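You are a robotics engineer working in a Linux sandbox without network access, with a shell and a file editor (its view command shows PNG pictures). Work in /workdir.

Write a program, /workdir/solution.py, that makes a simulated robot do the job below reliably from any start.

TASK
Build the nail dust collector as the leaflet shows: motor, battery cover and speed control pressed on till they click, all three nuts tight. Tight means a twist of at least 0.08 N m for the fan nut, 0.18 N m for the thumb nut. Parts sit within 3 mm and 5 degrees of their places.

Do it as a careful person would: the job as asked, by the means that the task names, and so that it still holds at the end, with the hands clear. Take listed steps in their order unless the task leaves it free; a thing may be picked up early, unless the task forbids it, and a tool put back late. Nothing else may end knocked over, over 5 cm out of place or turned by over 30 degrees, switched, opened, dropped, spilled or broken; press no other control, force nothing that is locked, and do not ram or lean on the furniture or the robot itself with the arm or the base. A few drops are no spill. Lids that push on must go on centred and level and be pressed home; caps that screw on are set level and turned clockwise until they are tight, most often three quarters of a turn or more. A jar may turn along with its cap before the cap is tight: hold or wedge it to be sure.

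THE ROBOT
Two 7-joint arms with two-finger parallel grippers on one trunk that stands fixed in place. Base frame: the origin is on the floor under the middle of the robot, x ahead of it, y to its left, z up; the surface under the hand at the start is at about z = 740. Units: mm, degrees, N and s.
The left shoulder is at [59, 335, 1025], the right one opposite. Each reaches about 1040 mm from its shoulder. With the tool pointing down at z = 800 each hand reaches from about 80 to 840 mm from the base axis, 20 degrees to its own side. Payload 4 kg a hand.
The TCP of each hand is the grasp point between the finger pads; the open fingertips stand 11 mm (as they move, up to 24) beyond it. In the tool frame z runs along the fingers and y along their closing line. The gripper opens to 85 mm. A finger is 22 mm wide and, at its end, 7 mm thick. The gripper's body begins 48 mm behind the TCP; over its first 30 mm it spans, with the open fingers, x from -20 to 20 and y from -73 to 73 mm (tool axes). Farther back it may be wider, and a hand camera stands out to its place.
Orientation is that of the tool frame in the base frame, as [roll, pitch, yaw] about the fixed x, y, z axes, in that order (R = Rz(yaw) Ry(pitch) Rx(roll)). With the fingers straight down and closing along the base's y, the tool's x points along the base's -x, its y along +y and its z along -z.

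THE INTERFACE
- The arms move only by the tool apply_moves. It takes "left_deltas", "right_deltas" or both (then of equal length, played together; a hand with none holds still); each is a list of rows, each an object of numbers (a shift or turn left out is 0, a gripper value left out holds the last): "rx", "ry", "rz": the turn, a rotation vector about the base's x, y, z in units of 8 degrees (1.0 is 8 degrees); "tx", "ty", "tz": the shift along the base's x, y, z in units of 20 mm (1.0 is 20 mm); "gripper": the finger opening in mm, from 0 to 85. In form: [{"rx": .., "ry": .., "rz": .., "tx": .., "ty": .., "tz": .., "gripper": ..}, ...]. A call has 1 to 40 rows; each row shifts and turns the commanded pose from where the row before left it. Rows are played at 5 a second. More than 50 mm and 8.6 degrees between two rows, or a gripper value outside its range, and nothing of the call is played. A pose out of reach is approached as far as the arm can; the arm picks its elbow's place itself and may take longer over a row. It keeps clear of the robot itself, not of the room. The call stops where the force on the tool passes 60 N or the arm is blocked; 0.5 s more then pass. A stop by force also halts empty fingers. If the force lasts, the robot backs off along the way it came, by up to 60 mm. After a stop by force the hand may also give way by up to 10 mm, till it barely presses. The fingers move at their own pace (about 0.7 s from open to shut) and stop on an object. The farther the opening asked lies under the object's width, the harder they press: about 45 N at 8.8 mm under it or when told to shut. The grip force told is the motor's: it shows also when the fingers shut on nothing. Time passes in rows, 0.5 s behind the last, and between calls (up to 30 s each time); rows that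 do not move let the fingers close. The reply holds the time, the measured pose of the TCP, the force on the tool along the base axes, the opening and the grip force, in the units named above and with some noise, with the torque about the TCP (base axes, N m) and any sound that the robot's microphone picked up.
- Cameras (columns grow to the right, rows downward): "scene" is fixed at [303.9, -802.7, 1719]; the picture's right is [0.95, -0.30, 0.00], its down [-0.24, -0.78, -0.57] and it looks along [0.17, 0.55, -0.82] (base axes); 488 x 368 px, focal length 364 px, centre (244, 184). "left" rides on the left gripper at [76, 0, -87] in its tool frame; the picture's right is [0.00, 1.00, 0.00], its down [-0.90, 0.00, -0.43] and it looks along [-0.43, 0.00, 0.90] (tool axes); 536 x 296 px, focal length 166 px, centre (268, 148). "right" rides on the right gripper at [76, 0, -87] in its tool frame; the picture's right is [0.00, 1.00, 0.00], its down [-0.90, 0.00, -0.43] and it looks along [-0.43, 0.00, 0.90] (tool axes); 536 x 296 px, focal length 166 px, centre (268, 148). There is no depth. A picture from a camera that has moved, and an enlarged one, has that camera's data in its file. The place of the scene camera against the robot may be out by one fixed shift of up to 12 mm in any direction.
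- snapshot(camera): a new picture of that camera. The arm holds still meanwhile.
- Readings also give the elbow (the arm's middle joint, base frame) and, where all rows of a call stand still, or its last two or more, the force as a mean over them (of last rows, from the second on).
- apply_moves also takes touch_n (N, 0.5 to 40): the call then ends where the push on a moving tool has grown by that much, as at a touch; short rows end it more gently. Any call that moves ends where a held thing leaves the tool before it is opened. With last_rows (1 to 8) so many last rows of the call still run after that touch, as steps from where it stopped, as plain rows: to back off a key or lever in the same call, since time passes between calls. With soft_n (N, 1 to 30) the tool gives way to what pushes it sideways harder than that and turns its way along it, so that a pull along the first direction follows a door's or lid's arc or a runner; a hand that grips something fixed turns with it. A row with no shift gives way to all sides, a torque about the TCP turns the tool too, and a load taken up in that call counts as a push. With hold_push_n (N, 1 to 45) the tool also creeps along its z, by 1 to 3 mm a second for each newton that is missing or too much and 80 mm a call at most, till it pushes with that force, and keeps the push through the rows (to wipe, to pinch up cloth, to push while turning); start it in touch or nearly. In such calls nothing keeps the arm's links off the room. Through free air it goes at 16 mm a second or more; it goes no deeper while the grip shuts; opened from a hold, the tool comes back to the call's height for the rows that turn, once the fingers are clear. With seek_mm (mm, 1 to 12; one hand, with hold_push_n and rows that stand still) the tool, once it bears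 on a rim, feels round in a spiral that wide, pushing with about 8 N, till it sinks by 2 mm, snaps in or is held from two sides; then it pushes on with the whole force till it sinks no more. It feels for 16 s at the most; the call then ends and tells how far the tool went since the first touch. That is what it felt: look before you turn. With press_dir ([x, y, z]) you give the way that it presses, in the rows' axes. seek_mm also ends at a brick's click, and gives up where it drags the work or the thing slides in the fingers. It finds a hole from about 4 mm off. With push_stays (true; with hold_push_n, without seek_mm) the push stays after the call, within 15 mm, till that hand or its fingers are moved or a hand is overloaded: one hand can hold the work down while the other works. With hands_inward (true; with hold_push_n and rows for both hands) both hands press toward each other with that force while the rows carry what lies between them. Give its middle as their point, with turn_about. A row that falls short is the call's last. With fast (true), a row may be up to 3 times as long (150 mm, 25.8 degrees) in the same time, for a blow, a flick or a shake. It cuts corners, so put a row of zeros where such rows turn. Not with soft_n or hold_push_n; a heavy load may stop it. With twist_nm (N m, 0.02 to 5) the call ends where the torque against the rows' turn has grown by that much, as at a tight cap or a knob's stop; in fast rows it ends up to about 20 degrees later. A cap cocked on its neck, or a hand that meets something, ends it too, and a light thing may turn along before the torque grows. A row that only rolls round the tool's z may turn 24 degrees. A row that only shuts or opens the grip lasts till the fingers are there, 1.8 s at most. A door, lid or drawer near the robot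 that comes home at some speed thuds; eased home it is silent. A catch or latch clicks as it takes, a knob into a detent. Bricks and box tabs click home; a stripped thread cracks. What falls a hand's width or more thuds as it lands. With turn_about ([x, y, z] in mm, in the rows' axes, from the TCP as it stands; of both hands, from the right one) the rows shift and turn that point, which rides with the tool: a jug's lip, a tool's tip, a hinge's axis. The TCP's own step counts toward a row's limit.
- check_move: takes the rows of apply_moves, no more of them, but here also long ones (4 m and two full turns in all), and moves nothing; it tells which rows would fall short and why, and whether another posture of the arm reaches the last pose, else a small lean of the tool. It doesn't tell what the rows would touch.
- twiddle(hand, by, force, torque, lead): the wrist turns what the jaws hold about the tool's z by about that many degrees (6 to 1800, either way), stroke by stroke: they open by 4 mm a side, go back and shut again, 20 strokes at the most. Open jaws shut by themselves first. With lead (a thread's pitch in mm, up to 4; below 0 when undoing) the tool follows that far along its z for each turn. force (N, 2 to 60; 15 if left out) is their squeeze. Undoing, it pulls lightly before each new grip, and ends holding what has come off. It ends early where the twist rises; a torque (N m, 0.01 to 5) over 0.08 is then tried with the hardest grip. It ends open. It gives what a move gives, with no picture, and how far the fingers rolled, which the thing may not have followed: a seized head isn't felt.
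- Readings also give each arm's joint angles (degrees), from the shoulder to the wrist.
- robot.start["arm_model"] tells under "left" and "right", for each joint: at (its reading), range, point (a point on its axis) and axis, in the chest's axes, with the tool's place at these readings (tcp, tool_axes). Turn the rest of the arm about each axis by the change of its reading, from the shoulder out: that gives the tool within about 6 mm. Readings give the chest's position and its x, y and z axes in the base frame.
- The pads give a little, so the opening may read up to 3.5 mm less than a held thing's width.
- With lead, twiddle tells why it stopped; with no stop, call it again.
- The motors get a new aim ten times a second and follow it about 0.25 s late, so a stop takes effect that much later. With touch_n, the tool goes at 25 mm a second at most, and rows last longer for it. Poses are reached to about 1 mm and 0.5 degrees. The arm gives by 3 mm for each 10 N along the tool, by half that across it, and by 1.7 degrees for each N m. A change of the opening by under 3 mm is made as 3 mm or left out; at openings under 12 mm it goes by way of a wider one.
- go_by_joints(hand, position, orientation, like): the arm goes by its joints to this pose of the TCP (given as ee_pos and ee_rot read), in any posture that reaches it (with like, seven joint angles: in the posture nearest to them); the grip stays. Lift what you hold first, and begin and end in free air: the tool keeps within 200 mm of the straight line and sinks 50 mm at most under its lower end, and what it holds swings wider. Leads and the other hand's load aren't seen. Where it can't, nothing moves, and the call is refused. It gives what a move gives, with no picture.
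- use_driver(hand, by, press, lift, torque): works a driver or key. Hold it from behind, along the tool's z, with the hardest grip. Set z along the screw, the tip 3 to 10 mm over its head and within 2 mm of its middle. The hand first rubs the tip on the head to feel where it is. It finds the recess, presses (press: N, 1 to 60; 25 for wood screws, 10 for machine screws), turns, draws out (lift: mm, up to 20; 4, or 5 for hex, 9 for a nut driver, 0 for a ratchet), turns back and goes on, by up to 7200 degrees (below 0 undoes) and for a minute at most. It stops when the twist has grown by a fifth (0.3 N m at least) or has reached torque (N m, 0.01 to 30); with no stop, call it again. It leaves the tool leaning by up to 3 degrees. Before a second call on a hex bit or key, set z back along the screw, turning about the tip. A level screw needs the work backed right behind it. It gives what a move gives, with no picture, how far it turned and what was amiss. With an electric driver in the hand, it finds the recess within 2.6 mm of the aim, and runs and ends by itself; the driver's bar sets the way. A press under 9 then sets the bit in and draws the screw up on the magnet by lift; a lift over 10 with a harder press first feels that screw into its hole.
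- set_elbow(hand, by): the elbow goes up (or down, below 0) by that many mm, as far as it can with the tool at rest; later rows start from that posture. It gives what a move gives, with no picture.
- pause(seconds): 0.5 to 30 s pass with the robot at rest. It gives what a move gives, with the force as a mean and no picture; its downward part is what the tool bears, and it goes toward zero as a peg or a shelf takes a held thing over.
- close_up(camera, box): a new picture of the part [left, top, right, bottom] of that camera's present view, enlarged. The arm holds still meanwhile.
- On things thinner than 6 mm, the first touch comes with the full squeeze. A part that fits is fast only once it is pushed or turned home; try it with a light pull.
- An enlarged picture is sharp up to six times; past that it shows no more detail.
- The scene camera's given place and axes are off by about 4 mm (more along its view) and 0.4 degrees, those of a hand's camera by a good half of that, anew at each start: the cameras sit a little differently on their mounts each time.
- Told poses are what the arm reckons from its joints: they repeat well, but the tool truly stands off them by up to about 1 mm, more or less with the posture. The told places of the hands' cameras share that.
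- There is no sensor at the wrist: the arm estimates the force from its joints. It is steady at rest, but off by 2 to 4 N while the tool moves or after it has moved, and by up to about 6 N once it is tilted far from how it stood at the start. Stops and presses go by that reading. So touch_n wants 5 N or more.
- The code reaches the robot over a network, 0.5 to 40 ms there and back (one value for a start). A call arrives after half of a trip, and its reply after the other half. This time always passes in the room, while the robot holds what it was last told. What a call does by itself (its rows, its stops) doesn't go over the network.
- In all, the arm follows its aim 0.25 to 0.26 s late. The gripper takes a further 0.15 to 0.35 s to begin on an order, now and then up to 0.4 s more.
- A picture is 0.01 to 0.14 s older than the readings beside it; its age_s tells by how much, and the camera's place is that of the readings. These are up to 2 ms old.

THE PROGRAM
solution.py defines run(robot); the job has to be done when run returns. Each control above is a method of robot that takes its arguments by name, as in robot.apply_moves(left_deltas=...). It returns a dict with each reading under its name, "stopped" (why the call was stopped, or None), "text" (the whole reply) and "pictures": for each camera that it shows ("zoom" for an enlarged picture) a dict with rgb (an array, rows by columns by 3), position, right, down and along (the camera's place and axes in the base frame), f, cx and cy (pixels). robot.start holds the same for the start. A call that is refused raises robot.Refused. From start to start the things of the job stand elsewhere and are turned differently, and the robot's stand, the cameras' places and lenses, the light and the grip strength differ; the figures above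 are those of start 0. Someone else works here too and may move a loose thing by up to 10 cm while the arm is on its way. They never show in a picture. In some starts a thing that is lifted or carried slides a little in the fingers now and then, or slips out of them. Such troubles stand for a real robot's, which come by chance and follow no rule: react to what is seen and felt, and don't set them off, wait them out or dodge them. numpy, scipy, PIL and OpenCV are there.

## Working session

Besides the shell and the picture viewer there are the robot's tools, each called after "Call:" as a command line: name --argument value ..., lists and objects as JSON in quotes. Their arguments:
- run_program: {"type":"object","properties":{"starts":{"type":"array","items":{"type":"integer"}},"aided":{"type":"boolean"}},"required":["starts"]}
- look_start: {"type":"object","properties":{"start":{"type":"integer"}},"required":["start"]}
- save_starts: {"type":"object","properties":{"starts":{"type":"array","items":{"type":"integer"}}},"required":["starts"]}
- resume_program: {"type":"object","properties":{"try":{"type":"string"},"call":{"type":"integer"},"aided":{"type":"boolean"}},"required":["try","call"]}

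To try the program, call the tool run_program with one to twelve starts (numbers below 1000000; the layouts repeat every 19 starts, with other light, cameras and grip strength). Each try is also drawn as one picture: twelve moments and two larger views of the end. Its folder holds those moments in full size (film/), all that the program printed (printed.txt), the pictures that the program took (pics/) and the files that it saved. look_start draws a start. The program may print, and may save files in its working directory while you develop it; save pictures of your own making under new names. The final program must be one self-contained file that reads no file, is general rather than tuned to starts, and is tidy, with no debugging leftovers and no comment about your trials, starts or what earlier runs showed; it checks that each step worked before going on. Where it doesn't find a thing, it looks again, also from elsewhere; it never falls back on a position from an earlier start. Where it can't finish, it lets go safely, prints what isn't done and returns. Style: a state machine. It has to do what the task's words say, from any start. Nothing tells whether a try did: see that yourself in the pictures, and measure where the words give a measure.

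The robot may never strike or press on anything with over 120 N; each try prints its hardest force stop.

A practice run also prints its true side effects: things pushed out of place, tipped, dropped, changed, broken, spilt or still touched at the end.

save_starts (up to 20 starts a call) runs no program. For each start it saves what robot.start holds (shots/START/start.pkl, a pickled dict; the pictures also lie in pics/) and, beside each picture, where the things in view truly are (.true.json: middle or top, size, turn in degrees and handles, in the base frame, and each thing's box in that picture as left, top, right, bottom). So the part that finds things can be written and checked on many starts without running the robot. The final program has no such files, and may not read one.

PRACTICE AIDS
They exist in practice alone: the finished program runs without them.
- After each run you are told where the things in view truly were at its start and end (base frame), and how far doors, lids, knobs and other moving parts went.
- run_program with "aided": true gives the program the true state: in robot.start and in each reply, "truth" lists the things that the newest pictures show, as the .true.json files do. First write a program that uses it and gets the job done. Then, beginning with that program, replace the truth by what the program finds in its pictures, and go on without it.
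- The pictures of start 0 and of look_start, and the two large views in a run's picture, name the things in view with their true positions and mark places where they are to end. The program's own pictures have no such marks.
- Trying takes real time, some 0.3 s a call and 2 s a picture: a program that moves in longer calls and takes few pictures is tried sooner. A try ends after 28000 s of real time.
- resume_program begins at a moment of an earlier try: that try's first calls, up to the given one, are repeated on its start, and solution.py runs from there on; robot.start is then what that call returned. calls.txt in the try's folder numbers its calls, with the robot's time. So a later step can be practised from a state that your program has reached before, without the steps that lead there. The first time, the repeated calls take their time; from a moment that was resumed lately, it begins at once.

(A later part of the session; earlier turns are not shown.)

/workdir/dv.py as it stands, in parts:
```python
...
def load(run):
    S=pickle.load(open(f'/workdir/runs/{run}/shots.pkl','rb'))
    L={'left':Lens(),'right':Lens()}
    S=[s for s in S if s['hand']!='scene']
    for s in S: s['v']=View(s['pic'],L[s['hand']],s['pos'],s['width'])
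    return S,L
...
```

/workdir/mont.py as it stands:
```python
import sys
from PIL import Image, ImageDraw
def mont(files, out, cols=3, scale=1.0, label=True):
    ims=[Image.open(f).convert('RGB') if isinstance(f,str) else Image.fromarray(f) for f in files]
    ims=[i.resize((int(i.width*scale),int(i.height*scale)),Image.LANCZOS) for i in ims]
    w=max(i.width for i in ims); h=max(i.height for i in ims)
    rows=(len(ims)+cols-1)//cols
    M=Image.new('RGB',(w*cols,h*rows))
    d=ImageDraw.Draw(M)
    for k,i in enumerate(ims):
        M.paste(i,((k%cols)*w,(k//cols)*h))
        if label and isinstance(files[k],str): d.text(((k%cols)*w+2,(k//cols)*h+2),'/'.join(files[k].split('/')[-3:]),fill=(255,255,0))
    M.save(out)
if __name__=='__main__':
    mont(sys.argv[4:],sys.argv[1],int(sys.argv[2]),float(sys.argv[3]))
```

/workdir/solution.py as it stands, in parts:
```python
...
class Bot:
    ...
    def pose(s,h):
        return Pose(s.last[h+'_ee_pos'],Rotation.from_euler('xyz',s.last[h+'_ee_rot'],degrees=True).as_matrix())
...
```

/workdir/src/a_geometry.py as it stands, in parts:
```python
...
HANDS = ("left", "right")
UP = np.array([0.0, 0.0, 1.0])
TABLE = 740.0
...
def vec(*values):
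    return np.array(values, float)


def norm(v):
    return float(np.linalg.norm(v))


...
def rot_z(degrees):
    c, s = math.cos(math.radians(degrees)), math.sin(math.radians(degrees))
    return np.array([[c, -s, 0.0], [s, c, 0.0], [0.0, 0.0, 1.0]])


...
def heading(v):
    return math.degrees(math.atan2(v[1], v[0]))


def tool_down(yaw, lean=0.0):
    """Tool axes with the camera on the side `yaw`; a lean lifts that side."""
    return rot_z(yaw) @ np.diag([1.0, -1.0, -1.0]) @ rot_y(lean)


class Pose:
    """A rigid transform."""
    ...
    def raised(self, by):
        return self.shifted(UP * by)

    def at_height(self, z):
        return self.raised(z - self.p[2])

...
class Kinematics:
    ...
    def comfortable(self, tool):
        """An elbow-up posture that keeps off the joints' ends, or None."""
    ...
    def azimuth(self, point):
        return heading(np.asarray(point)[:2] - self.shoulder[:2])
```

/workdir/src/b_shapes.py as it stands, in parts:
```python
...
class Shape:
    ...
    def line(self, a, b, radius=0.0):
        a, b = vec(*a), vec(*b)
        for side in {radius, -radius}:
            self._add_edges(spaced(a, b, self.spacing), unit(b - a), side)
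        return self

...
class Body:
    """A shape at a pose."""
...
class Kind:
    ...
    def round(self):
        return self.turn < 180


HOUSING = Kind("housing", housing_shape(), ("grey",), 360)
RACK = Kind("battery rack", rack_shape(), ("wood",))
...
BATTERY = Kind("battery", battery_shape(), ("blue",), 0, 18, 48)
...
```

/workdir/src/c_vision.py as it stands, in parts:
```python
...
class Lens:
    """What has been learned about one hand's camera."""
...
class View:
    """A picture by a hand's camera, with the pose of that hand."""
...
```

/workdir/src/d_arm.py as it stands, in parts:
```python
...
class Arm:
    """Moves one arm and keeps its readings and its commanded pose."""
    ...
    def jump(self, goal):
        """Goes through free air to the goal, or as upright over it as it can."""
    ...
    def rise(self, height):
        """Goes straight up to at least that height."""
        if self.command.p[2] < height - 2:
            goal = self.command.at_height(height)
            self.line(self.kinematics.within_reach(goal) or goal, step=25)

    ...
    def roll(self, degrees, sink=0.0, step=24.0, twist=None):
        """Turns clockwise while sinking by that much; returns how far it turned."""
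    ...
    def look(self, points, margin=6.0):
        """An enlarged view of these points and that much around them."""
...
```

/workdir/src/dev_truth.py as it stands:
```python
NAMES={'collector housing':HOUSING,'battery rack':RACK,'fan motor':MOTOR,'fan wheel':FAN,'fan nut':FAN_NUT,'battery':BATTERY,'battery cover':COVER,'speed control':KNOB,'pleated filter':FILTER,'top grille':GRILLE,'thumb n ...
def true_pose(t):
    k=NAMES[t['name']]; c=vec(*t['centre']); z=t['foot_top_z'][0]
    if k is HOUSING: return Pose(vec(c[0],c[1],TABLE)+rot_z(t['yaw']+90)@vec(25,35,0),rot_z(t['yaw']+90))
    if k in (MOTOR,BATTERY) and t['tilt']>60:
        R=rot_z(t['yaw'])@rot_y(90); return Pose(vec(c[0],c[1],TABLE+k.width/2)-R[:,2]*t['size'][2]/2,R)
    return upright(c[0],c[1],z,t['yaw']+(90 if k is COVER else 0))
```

View /workdir/v/a.png

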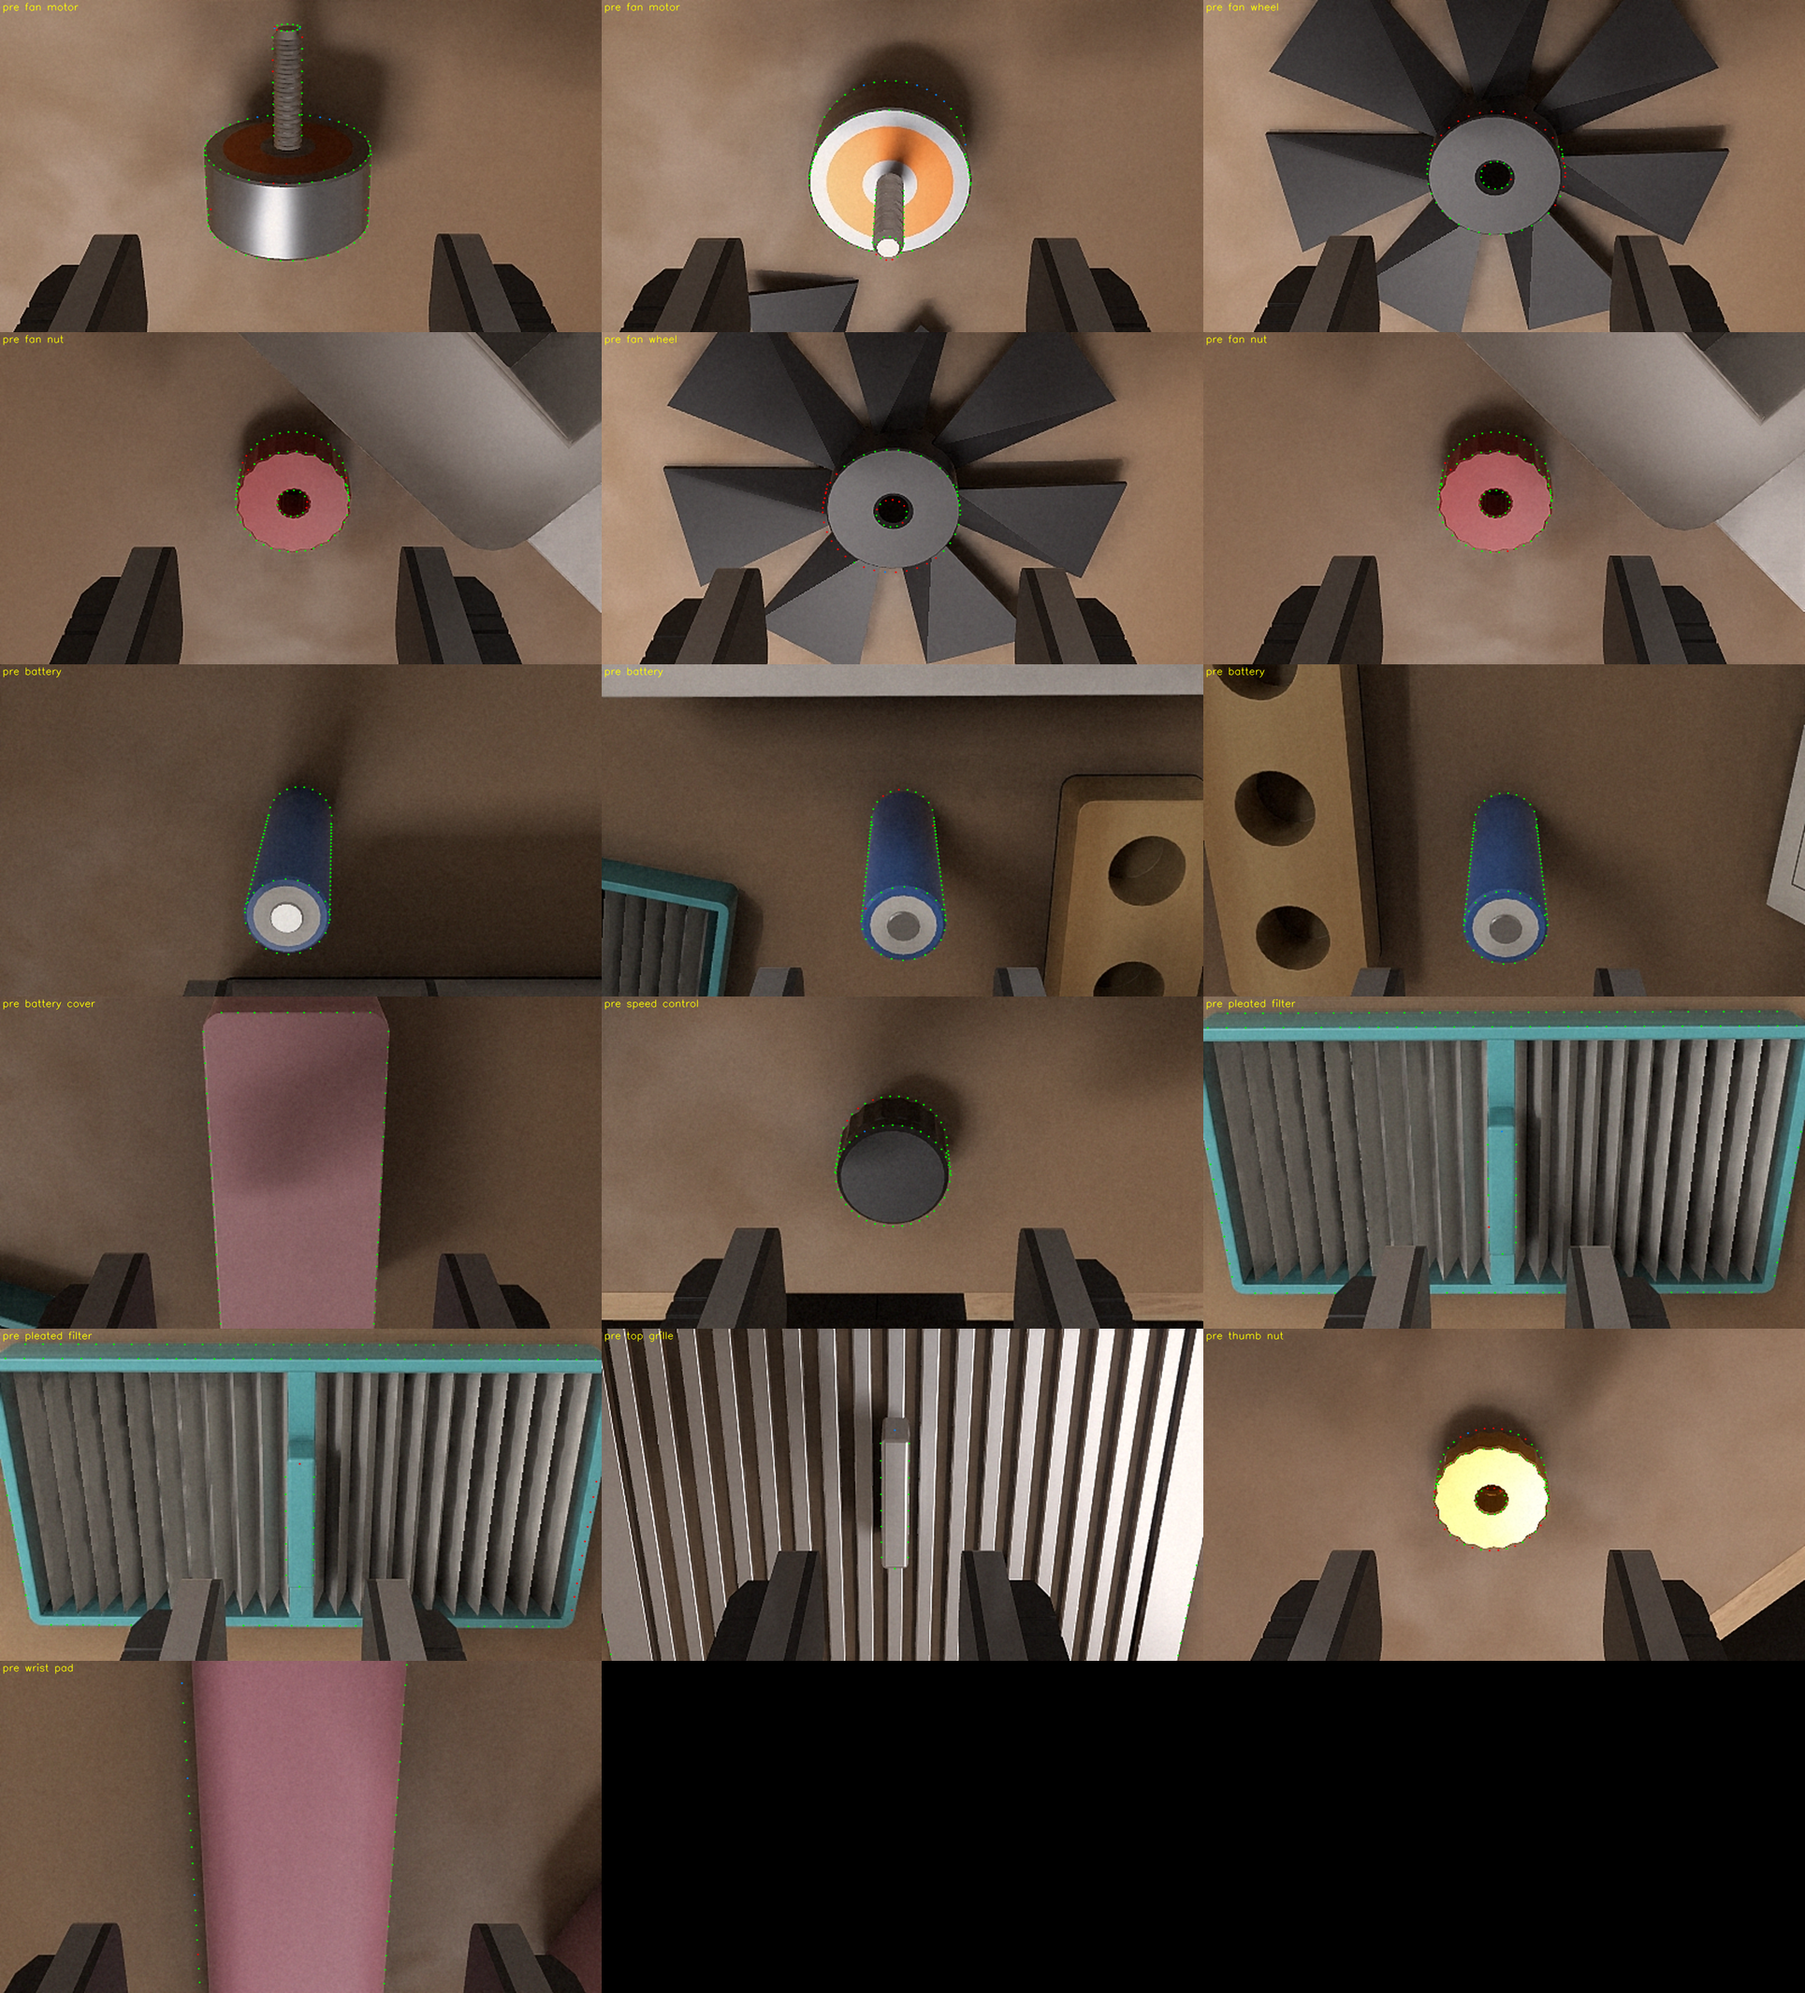

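```bash
cd /workdir; cat > src/dev_shim.py <<'E'


# ---- dev shim ----
import pickle, time as _time
np.set_printoptions(precision=1, suppress=True, linewidth=200)
DEV = dict(tag='', truth={}, clock=0.0, calls=0, shots=0, last_truth=None)
def log(*a):
    with open('log.txt', 'a') as f: print('%6.1f' % DEV['clock'], *a, file=f)
class Proxy:
    def __init__(s, robot):
        s._r = robot; s.start = robot.start; s.Refused = robot.Refused
    def __getattr__(s, name):
        fn = getattr(s._r, name)
        def call(**kw):
            DEV['calls'] += 1
            try: o = fn(**kw)
            except s._r.Refused as e:
                log('   #%d' % DEV['calls'], name, 'REFUSED', str(e)[:300]); raise
            if 'truth' in o and name in ('close_up', 'snapshot'): DEV['last_truth'] = o['truth']; DEV.setdefault('recent', []).extend(o['truth'])
            if 'clock' in o: DEV['clock'] = o['clock']
            if name in ('close_up', 'snapshot'): return o
            h = kw.get('hand') or ('left' if 'left_deltas' in kw else 'right')
            rows = kw.get(h + '_deltas')
            d = ''
            if rows:
                t = [sum(r.get(k, 0) for r in rows) * u for k, u in (('tx', 20), ('ty', 20), ('tz', 20), ('rz', 8))]
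                d = '%dr d(%.1f %.1f %.1f rz%.0f)' % (len(rows), *t) + (' g%.0f' % rows[0]['gripper'] if 'gripper' in rows[0] else '')
            opt = {k: v for k, v in kw.items() if 'deltas' not in k and k not in ('hand', 'position', 'orientation', 'like')}
            heard = [l for l in o['text'].splitlines() if l.startswith('heard')]
            R = Rotation.from_euler('xyz', o[h + '_ee_rot'], True).as_matrix()
            log('   #%d' % DEV['calls'], h[0], name[:5], d, opt or '', '->', np.array(o[h + '_ee_pos']), 'yaw %.1f ln %.1f' % (heading(R[:, 0]), 180 - Pose(R=R).tilt), 'F', np.array(o[h + '_ft_force']), 'Mz %.2f' % o[h + '_wrist_torque'][2],
                'w %.1f/%.0f' % (o[h + '_width'], o[h + '_finger_force']), ('q' + str(np.round(o[h + '_joint angles']).astype(int))) if name != 'apply_moves' else '', 'STOP:' + str(o['stopped'])[:70] if o.get('stopped') else '', *heard,
                'REACH' if 'out of reach' in o['text'] else '')
            return o
        return call
_view_init = View.__init__
def _recording_init(self, picture, lens, position, opening):
    _view_init(self, picture, lens, position, opening)
    truth = list({(t['name'], tuple(t['centre'])): t for t in DEV.pop('recent', [])}.values())
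    self.truth = truth
    hand = getattr(lens, 'hand', '')
    pic = dict(picture); pic['rgb'] = cv2.imencode('.png', np.asarray(pic['rgb']))[1].tobytes()
    with open('shots.pks', 'ab') as f:
        pickle.dump(dict(hand=hand, tag=DEV['tag'], pic=pic, pos=np.array(position), width=opening, truth=truth, mount=(lens.mount.p, lens.mount.R), call=DEV['calls'], n=DEV['shots'], extra=DEV.get('extra')), f)
    self.n = DEV['shots']; DEV['shots'] += 1
View.__init__ = _recording_init
_arm_init = Arm.__init__
def _named_init(self, robot, name):
    _arm_init(self, robot, name); self.lens.hand = name
Arm.__init__ = _named_init
E
cat > t1.py <<'E'
def run(robot):
    robot=Proxy(robot)
    arms={h:Arm(robot,h) for h in HANDS}
    things=[t for t in robot.start['truth'] if t['name'] in NAMES]
    H=Body(HOUSING.shape,true_pose([t for t in things if t['name']=='collector housing'][0]))
    park=lambda a: a.jump(Pose((300,480*(1 if a.name=='left' else -1),1000),tool_down(0)))
    for a in arms.values(): park(a)
    for a in arms.values():
        c=H.pose(vec(-25,-35,0)); az=a.kinematics.azimuth(c); DEV['tag']='calib'
        for d in (-120,0,120):
            T=Pose(c+UP*190-rot_z(az+d)@vec(15,0,0),tool_down(az+d))
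            try: a.jump(T); a.look(H.cloud)
            except Trouble as e: log(e)
        seen=set()
        for t in things:
            k=NAMES[t['name']]; P=true_pose(t); b=Body(k.shape,P)
            if k is HOUSING or (P.p[1]>H.pose.p[1]-35)!=(a.name=='left') or k in seen or P.p[0]>H.pose.p[0]+60 and k is not RACK: continue
            seen.add(k); DEV['tag']='part '+t['name']; DEV['extra']=t
            c=vec(*t['centre']); az=a.kinematics.azimuth(c)
            z=max(t['foot_top_z'][1]+40,TABLE+(125 if norm(c[:2]-H.pose(vec(-25,-35,0))[:2])<230 or k is BATTERY else 95))
            for d in (-135,-45,45,135):
                T=Pose(vec(c[0],c[1],z),tool_down(az+d))
                if a.kinematics.comfortable(T) is None: continue
                if d==-135: a.rise(930); a.jump(T.at_height(930)); a.line(T)
                else: a.roll(-90)
                a.line(T); a.look(b.cloud)
                if k.shape.radius>60:
                    a.line(T.raised(60)); a.look(b.cloud); a.line(T)
            a.rise(930)
        park(a)
E
cat src/a_geometry.py src/b_shapes.py src/c_vision.py src/d_arm.py src/dev_truth.py src/dev_shim.py t1.py > solution.py; python3 -c "import solution"
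cat >> dv.py <<'E'
def loads(run,own=True):
    S=[]; L={'left':Lens(),'right':Lens()}
    with open(f'/workdir/runs/{run}/shots.pks','rb') as f:
        while True:
            try: s=pickle.load(f)
            except EOFError: break
            s['pic']['rgb']=cv2.imdecode(np.frombuffer(s['pic']['rgb'],np.uint8),1)
            s['v']=View(s['pic'],L[s['hand']],s['pos'],s['width']); S.append(s)
            if own: L[s['hand']].mount=Pose(*s['mount'])
    return S,L
E
```

```text
(no output)
```

Call:
run_program --starts '[3,8,15,16,9]' --aided true

```text
start 3: the program ran to its end; ended at 351 s after 230 calls; force stops 0; side effects: none; picture: runs/021_start3/film.png
truly, at the start (base frame, mm): fan wheel middle [376.0, 383.0, 748.0], turned -32.0 degrees; battery middle [379.0, -35.0, 772.0], turned 166.0 degrees; battery middle [679.0, 99.0, 772.0], turned -27.0 degrees; battery middle [637.0, -139.0, 772.0], turned -168.0 degrees; pleated filter middle [366.0, -208.0, 752.0], turned 84.0 degrees; pleated filter middle [445.0, -334.0, 752.0], turned -97.0 degrees; top grille middle [588.0, 277.0, 748.0], turned -70.0 degrees; wrist pad middle [575.0, -515.0, 755.0], turned 17.0 degrees; fan motor middle [325.0, -54.0, 758.0], turned -31.0 degrees; fan nut middle [323.0, -121.0, 746.0], turned 65.0 degrees; battery cover middle [625.0, -391.0, 756.0], turned -46.0 degrees; speed control middle [367.0, 28.0, 748.0], turned -46.0 degrees; thumb nut middle [273.0, -116.0, 746.0], turned -99.0 degrees; thumb nut middle [399.0, 157.0, 746.0], turned 69.0 degrees; collector housing middle [515.0, -1.0, 788.0], turned -90.0 degrees; battery rack middle [628.0, -209.0, 751.0], turned -88.0 degrees
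truly, at the end (base frame, mm): fan wheel middle [376.0, 383.0, 748.0], turned -32.0 degrees; battery middle [379.0, -35.0, 772.0], turned 166.0 degrees; battery middle [679.0, 99.0, 772.0], turned -27.0 degrees; battery middle [637.0, -139.0, 772.0], turned -168.0 degrees; pleated filter middle [366.0, -208.0, 752.0], turned 84.0 degrees; pleated filter middle [445.0, -334.0, 752.0], turned -97.0 degrees; top grille middle [588.0, 277.0, 748.0], turned -70.0 degrees; wrist pad middle [575.0, -515.0, 755.0], turned 17.0 degrees; fan motor middle [325.0, -54.0, 758.0], turned -31.0 degrees; fan nut middle [323.0, -121.0, 746.0], turned 65.0 degrees; battery cover middle [625.0, -391.0, 756.0], turned -46.0 degrees; speed control middle [367.0, 28.0, 748.0], turned -46.0 degrees; thumb nut middle [273.0, -116.0, 746.0], turned -99.0 degrees; thumb nut middle [399.0, 157.0, 746.0], turned 69.0 degrees

start 8: the program ran to its end; ended at 330 s after 216 calls; force stops 0; side effects: none; picture: runs/021_start8/film.png
truly, at the start (base frame, mm): fan wheel middle [408.0, 310.0, 748.0], turned 113.0 degrees; battery middle [683.0, 12.0, 772.0], turned 120.0 degrees; battery middle [681.0, -32.0, 772.0], turned 59.0 degrees; battery middle [352.0, -149.0, 772.0], turned -55.0 degrees; pleated filter middle [457.0, -146.0, 752.0], turned -63.0 degrees; pleated filter middle [462.0, -279.0, 752.0], turned -95.0 degrees; top grille middle [599.0, 314.0, 748.0], turned 99.0 degrees; wrist pad middle [422.0, -418.0, 755.0], turned -93.0 degrees; fan motor middle [334.0, -8.0, 758.0], turned -1.0 degrees; fan nut middle [313.0, 62.0, 746.0], turned 24.0 degrees; battery cover middle [609.0, -292.0, 756.0], turned -61.0 degrees; speed control middle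 [300.0, -105.0, 748.0], turned 153.0 degrees; thumb nut middle [304.0, 325.0, 746.0], turned -175.0 degrees; thumb nut middle [345.0, 137.0, 746.0], turned -153.0 degrees; collector housing middle [515.0, 49.0, 788.0], turned -90.0 degrees; battery rack middle [605.0, -160.0, 751.0], turned -90.0 degrees
truly, at the end (base frame, mm): fan wheel middle [408.0, 310.0, 748.0], turned 113.0 degrees; battery middle [683.0, 12.0, 772.0], turned 120.0 degrees; battery middle [681.0, -32.0, 772.0], turned 59.0 degrees; battery middle [352.0, -149.0, 772.0], turned -55.0 degrees; pleated filter middle [457.0, -146.0, 752.0], turned -63.0 degrees; pleated filter middle [462.0, -279.0, 752.0], turned -95.0 degrees; top grille middle [599.0, 314.0, 748.0], turned 99.0 degrees; wrist pad middle [422.0, -418.0, 755.0], turned -93.0 degrees; fan motor middle [334.0, -8.0, 758.0], turned -1.0 degrees; fan nut middle [313.0, 62.0, 746.0], turned 24.0 degrees; battery cover middle [609.0, -292.0, 756.0], turned -61.0 degrees; speed control middle [300.0, -105.0, 748.0], turned 153.0 degrees; thumb nut middle [304.0, 325.0, 746.0], turned -175.0 degrees; thumb nut middle [345.0, 137.0, 746.0], turned -153.0 degrees

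start 15: the program ran to its end; ended at 354 s after 230 calls; force stops 0; side effects: none; picture: runs/021_start15/film.png
truly, at the start (base frame, mm): fan wheel middle [370.0, 351.0, 748.0], turned -76.0 degrees; battery middle [507.0, -259.0, 772.0], turned 172.0 degrees; battery middle [522.0, 162.0, 772.0], turned -3.0 degrees; battery middle [652.0, -317.0, 772.0], turned -61.0 degrees; pleated filter middle [399.0, -187.0, 752.0], turned -93.0 degrees; pleated filter middle [296.0, -403.0, 752.0], turned 2.0 degrees; top grille middle [575.0, 363.0, 748.0], turned 149.0 degrees; wrist pad middle [503.0, -457.0, 755.0], turned -176.0 degrees; fan motor middle [309.0, 174.0, 758.0], turned -69.0 degrees; fan nut middle [351.0, 241.0, 746.0], turned -125.0 degrees; battery cover middle [415.0, -313.0, 756.0], turned 97.0 degrees; speed control middle [326.0, -104.0, 748.0], turned 178.0 degrees; thumb nut middle [573.0, 195.0, 746.0], turned 157.0 degrees; thumb nut middle [306.0, -3.0, 746.0], turned 66.0 degrees; collector housing middle [465.0, -1.0, 788.0], turned -90.0 degrees; battery rack middle [555.0, -210.0, 751.0], turned -90.0 degrees
truly, at the end (base frame, mm): fan wheel middle [370.0, 351.0, 748.0], turned -76.0 degrees; battery middle [507.0, -259.0, 772.0], turned 172.0 degrees; battery middle [522.0, 162.0, 772.0], turned -3.0 degrees; battery middle [652.0, -317.0, 772.0], turned -61.0 degrees; pleated filter middle [399.0, -187.0, 752.0], turned -93.0 degrees; pleated filter middle [296.0, -403.0, 752.0], turned 2.0 degrees; top grille middle [575.0, 363.0, 748.0], turned 149.0 degrees; wrist pad middle [503.0, -457.0, 755.0], turned -176.0 degrees; fan motor middle [309.0, 174.0, 758.0], turned -69.0 degrees; fan nut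 middle [351.0, 241.0, 746.0], turned -125.0 degrees; battery cover middle [415.0, -313.0, 756.0], turned 97.0 degrees; speed control middle [326.0, -104.0, 748.0], turned 178.0 degrees; thumb nut middle [573.0, 195.0, 746.0], turned 157.0 degrees; thumb nut middle [306.0, -3.0, 746.0], turned 66.0 degrees; battery rack middle [555.0, -210.0, 751.0], turned -90.0 degrees

start 16: the program ran to its end; ended at 276 s after 176 calls; force stops 0; side effects: none; picture: runs/021_start16/film.png
truly, at the start (base frame, mm): fan wheel middle [362.0, 295.0, 748.0], turned 96.0 degrees; battery middle [324.0, -58.0, 772.0], turned -74.0 degrees; battery middle [680.0, -34.0, 772.0], turned -25.0 degrees; battery middle [343.0, -147.0, 772.0], turned 90.0 degrees; pleated filter middle [461.0, -273.0, 752.0], turned -153.0 degrees; pleated filter middle [329.0, -277.0, 752.0], turned -161.0 degrees; top grille middle [604.0, 169.0, 748.0], turned 4.0 degrees; wrist pad middle [544.0, -537.0, 755.0], turned -50.0 degrees; fan motor middle [360.0, 114.0, 758.0], turned -138.0 degrees; fan nut middle [660.0, 14.0, 746.0], turned -50.0 degrees; battery cover middle [698.0, -379.0, 756.0], turned -108.0 degrees; speed control middle [380.0, -93.0, 748.0], turned -158.0 degrees; thumb nut middle [332.0, 34.0, 746.0], turned -24.0 degrees; thumb nut middle [384.0, -2.0, 746.0], turned -140.0 degrees; collector housing middle [515.0, -51.0, 788.0], turned -90.0 degrees; battery rack middle [605.0, -260.0, 751.0], turned -90.0 degrees
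truly, at the end (base frame, mm): fan wheel middle [362.0, 295.0, 748.0], turned 96.0 degrees; battery middle [324.0, -58.0, 772.0], turned -74.0 degrees; battery middle [680.0, -34.0, 772.0], turned -25.0 degrees; battery middle [343.0, -147.0, 772.0], turned 90.0 degrees; pleated filter middle [461.0, -273.0, 752.0], turned -153.0 degrees; pleated filter middle [329.0, -277.0, 752.0], turned -161.0 degrees; top grille middle [604.0, 169.0, 748.0], turned 4.0 degrees; wrist pad middle [544.0, -537.0, 755.0], turned -50.0 degrees; fan motor middle [360.0, 114.0, 758.0], turned -138.0 degrees; fan nut middle [660.0, 14.0, 746.0], turned -50.0 degrees; battery cover middle [698.0, -379.0, 756.0], turned -108.0 degrees; speed control middle [380.0, -93.0, 748.0], turned -158.0 degrees; thumb nut middle [332.0, 34.0, 746.0], turned -24.0 degrees; thumb nut middle [384.0, -2.0, 746.0], turned -140.0 degrees

start 9: the program ran to its end; ended at 343 s after 218 calls; force stops 0; side effects: none; picture: runs/021_start9/film.png
truly, at the start (base frame, mm): fan wheel middle [488.0, 194.0, 748.0], turned -109.0 degrees; battery middle [660.0, -295.0, 772.0], turned -110.0 degrees; battery middle [348.0, -132.0, 772.0], turned -178.0 degrees; battery middle [655.0, -338.0, 772.0], turned -37.0 degrees; pleated filter middle [431.0, -356.0, 752.0], turned -91.0 degrees; pleated filter middle [508.0, -483.0, 752.0], turned -97.0 degrees; top grille middle [674.0, 148.0, 748.0], turned 105.0 degrees; wrist pad middle [497.0, -662.0, 755.0], turned 27.0 degrees; fan motor middle [435.0, 20.0, 758.0], turned -92.0 degrees; fan nut middle [319.0, -15.0, 746.0], turned -113.0 degrees; battery cover middle [313.0, -430.0, 756.0], turned 2.0 degrees; speed control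 middle [317.0, -293.0, 748.0], turned -145.0 degrees; thumb nut middle [307.0, 192.0, 746.0], turned 19.0 degrees; thumb nut middle [377.0, -225.0, 746.0], turned -85.0 degrees; collector housing middle [515.0, -151.0, 788.0], turned -90.0 degrees; battery rack middle [605.0, -360.0, 751.0], turned -90.0 degrees
truly, at the end (base frame, mm): fan wheel middle [488.0, 194.0, 748.0], turned -109.0 degrees; battery middle [660.0, -295.0, 772.0], turned -110.0 degrees; battery middle [348.0, -132.0, 772.0], turned -178.0 degrees; battery middle [655.0, -338.0, 772.0], turned -37.0 degrees; pleated filter middle [431.0, -356.0, 752.0], turned -91.0 degrees; pleated filter middle [508.0, -483.0, 752.0], turned -97.0 degrees; top grille middle [674.0, 148.0, 748.0], turned 105.0 degrees; wrist pad middle [497.0, -662.0, 755.0], turned 27.0 degrees; fan motor middle [435.0, 20.0, 758.0], turned -92.0 degrees; fan nut middle [319.0, -15.0, 746.0], turned -113.0 degrees; battery cover middle [313.0, -430.0, 756.0], turned 2.0 degrees; speed control middle [317.0, -293.0, 748.0], turned -145.0 degrees; thumb nut middle [307.0, 192.0, 746.0], turned 19.0 degrees; thumb nut middle [377.0, -225.0, 746.0], turned -85.0 degrees; battery rack middle [605.0, -360.0, 751.0], turned -90.0 degrees
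```

```bash
cd /workdir; cat > t_v.py <<'E'
from dv import *
ims=[]
S,L=loads('021_start8',False)
S2,L2=loads('021_start15',False)
for name in sys.argv[1].split(','):
    for SS in (S,S2):
        V=[s for s in SS if s['tag']=='part '+name]
        for s in V[:2] if len(V)<=4 else V[:4:3]:
            ims.append(s['v'].rgb)
mont(ims,'v/a.png',4,.9)
E
python3 t_v.py "fan wheel,battery,pleated filter,top grille,wrist pad,battery cover,battery rack"
```

```text
(no output)
```

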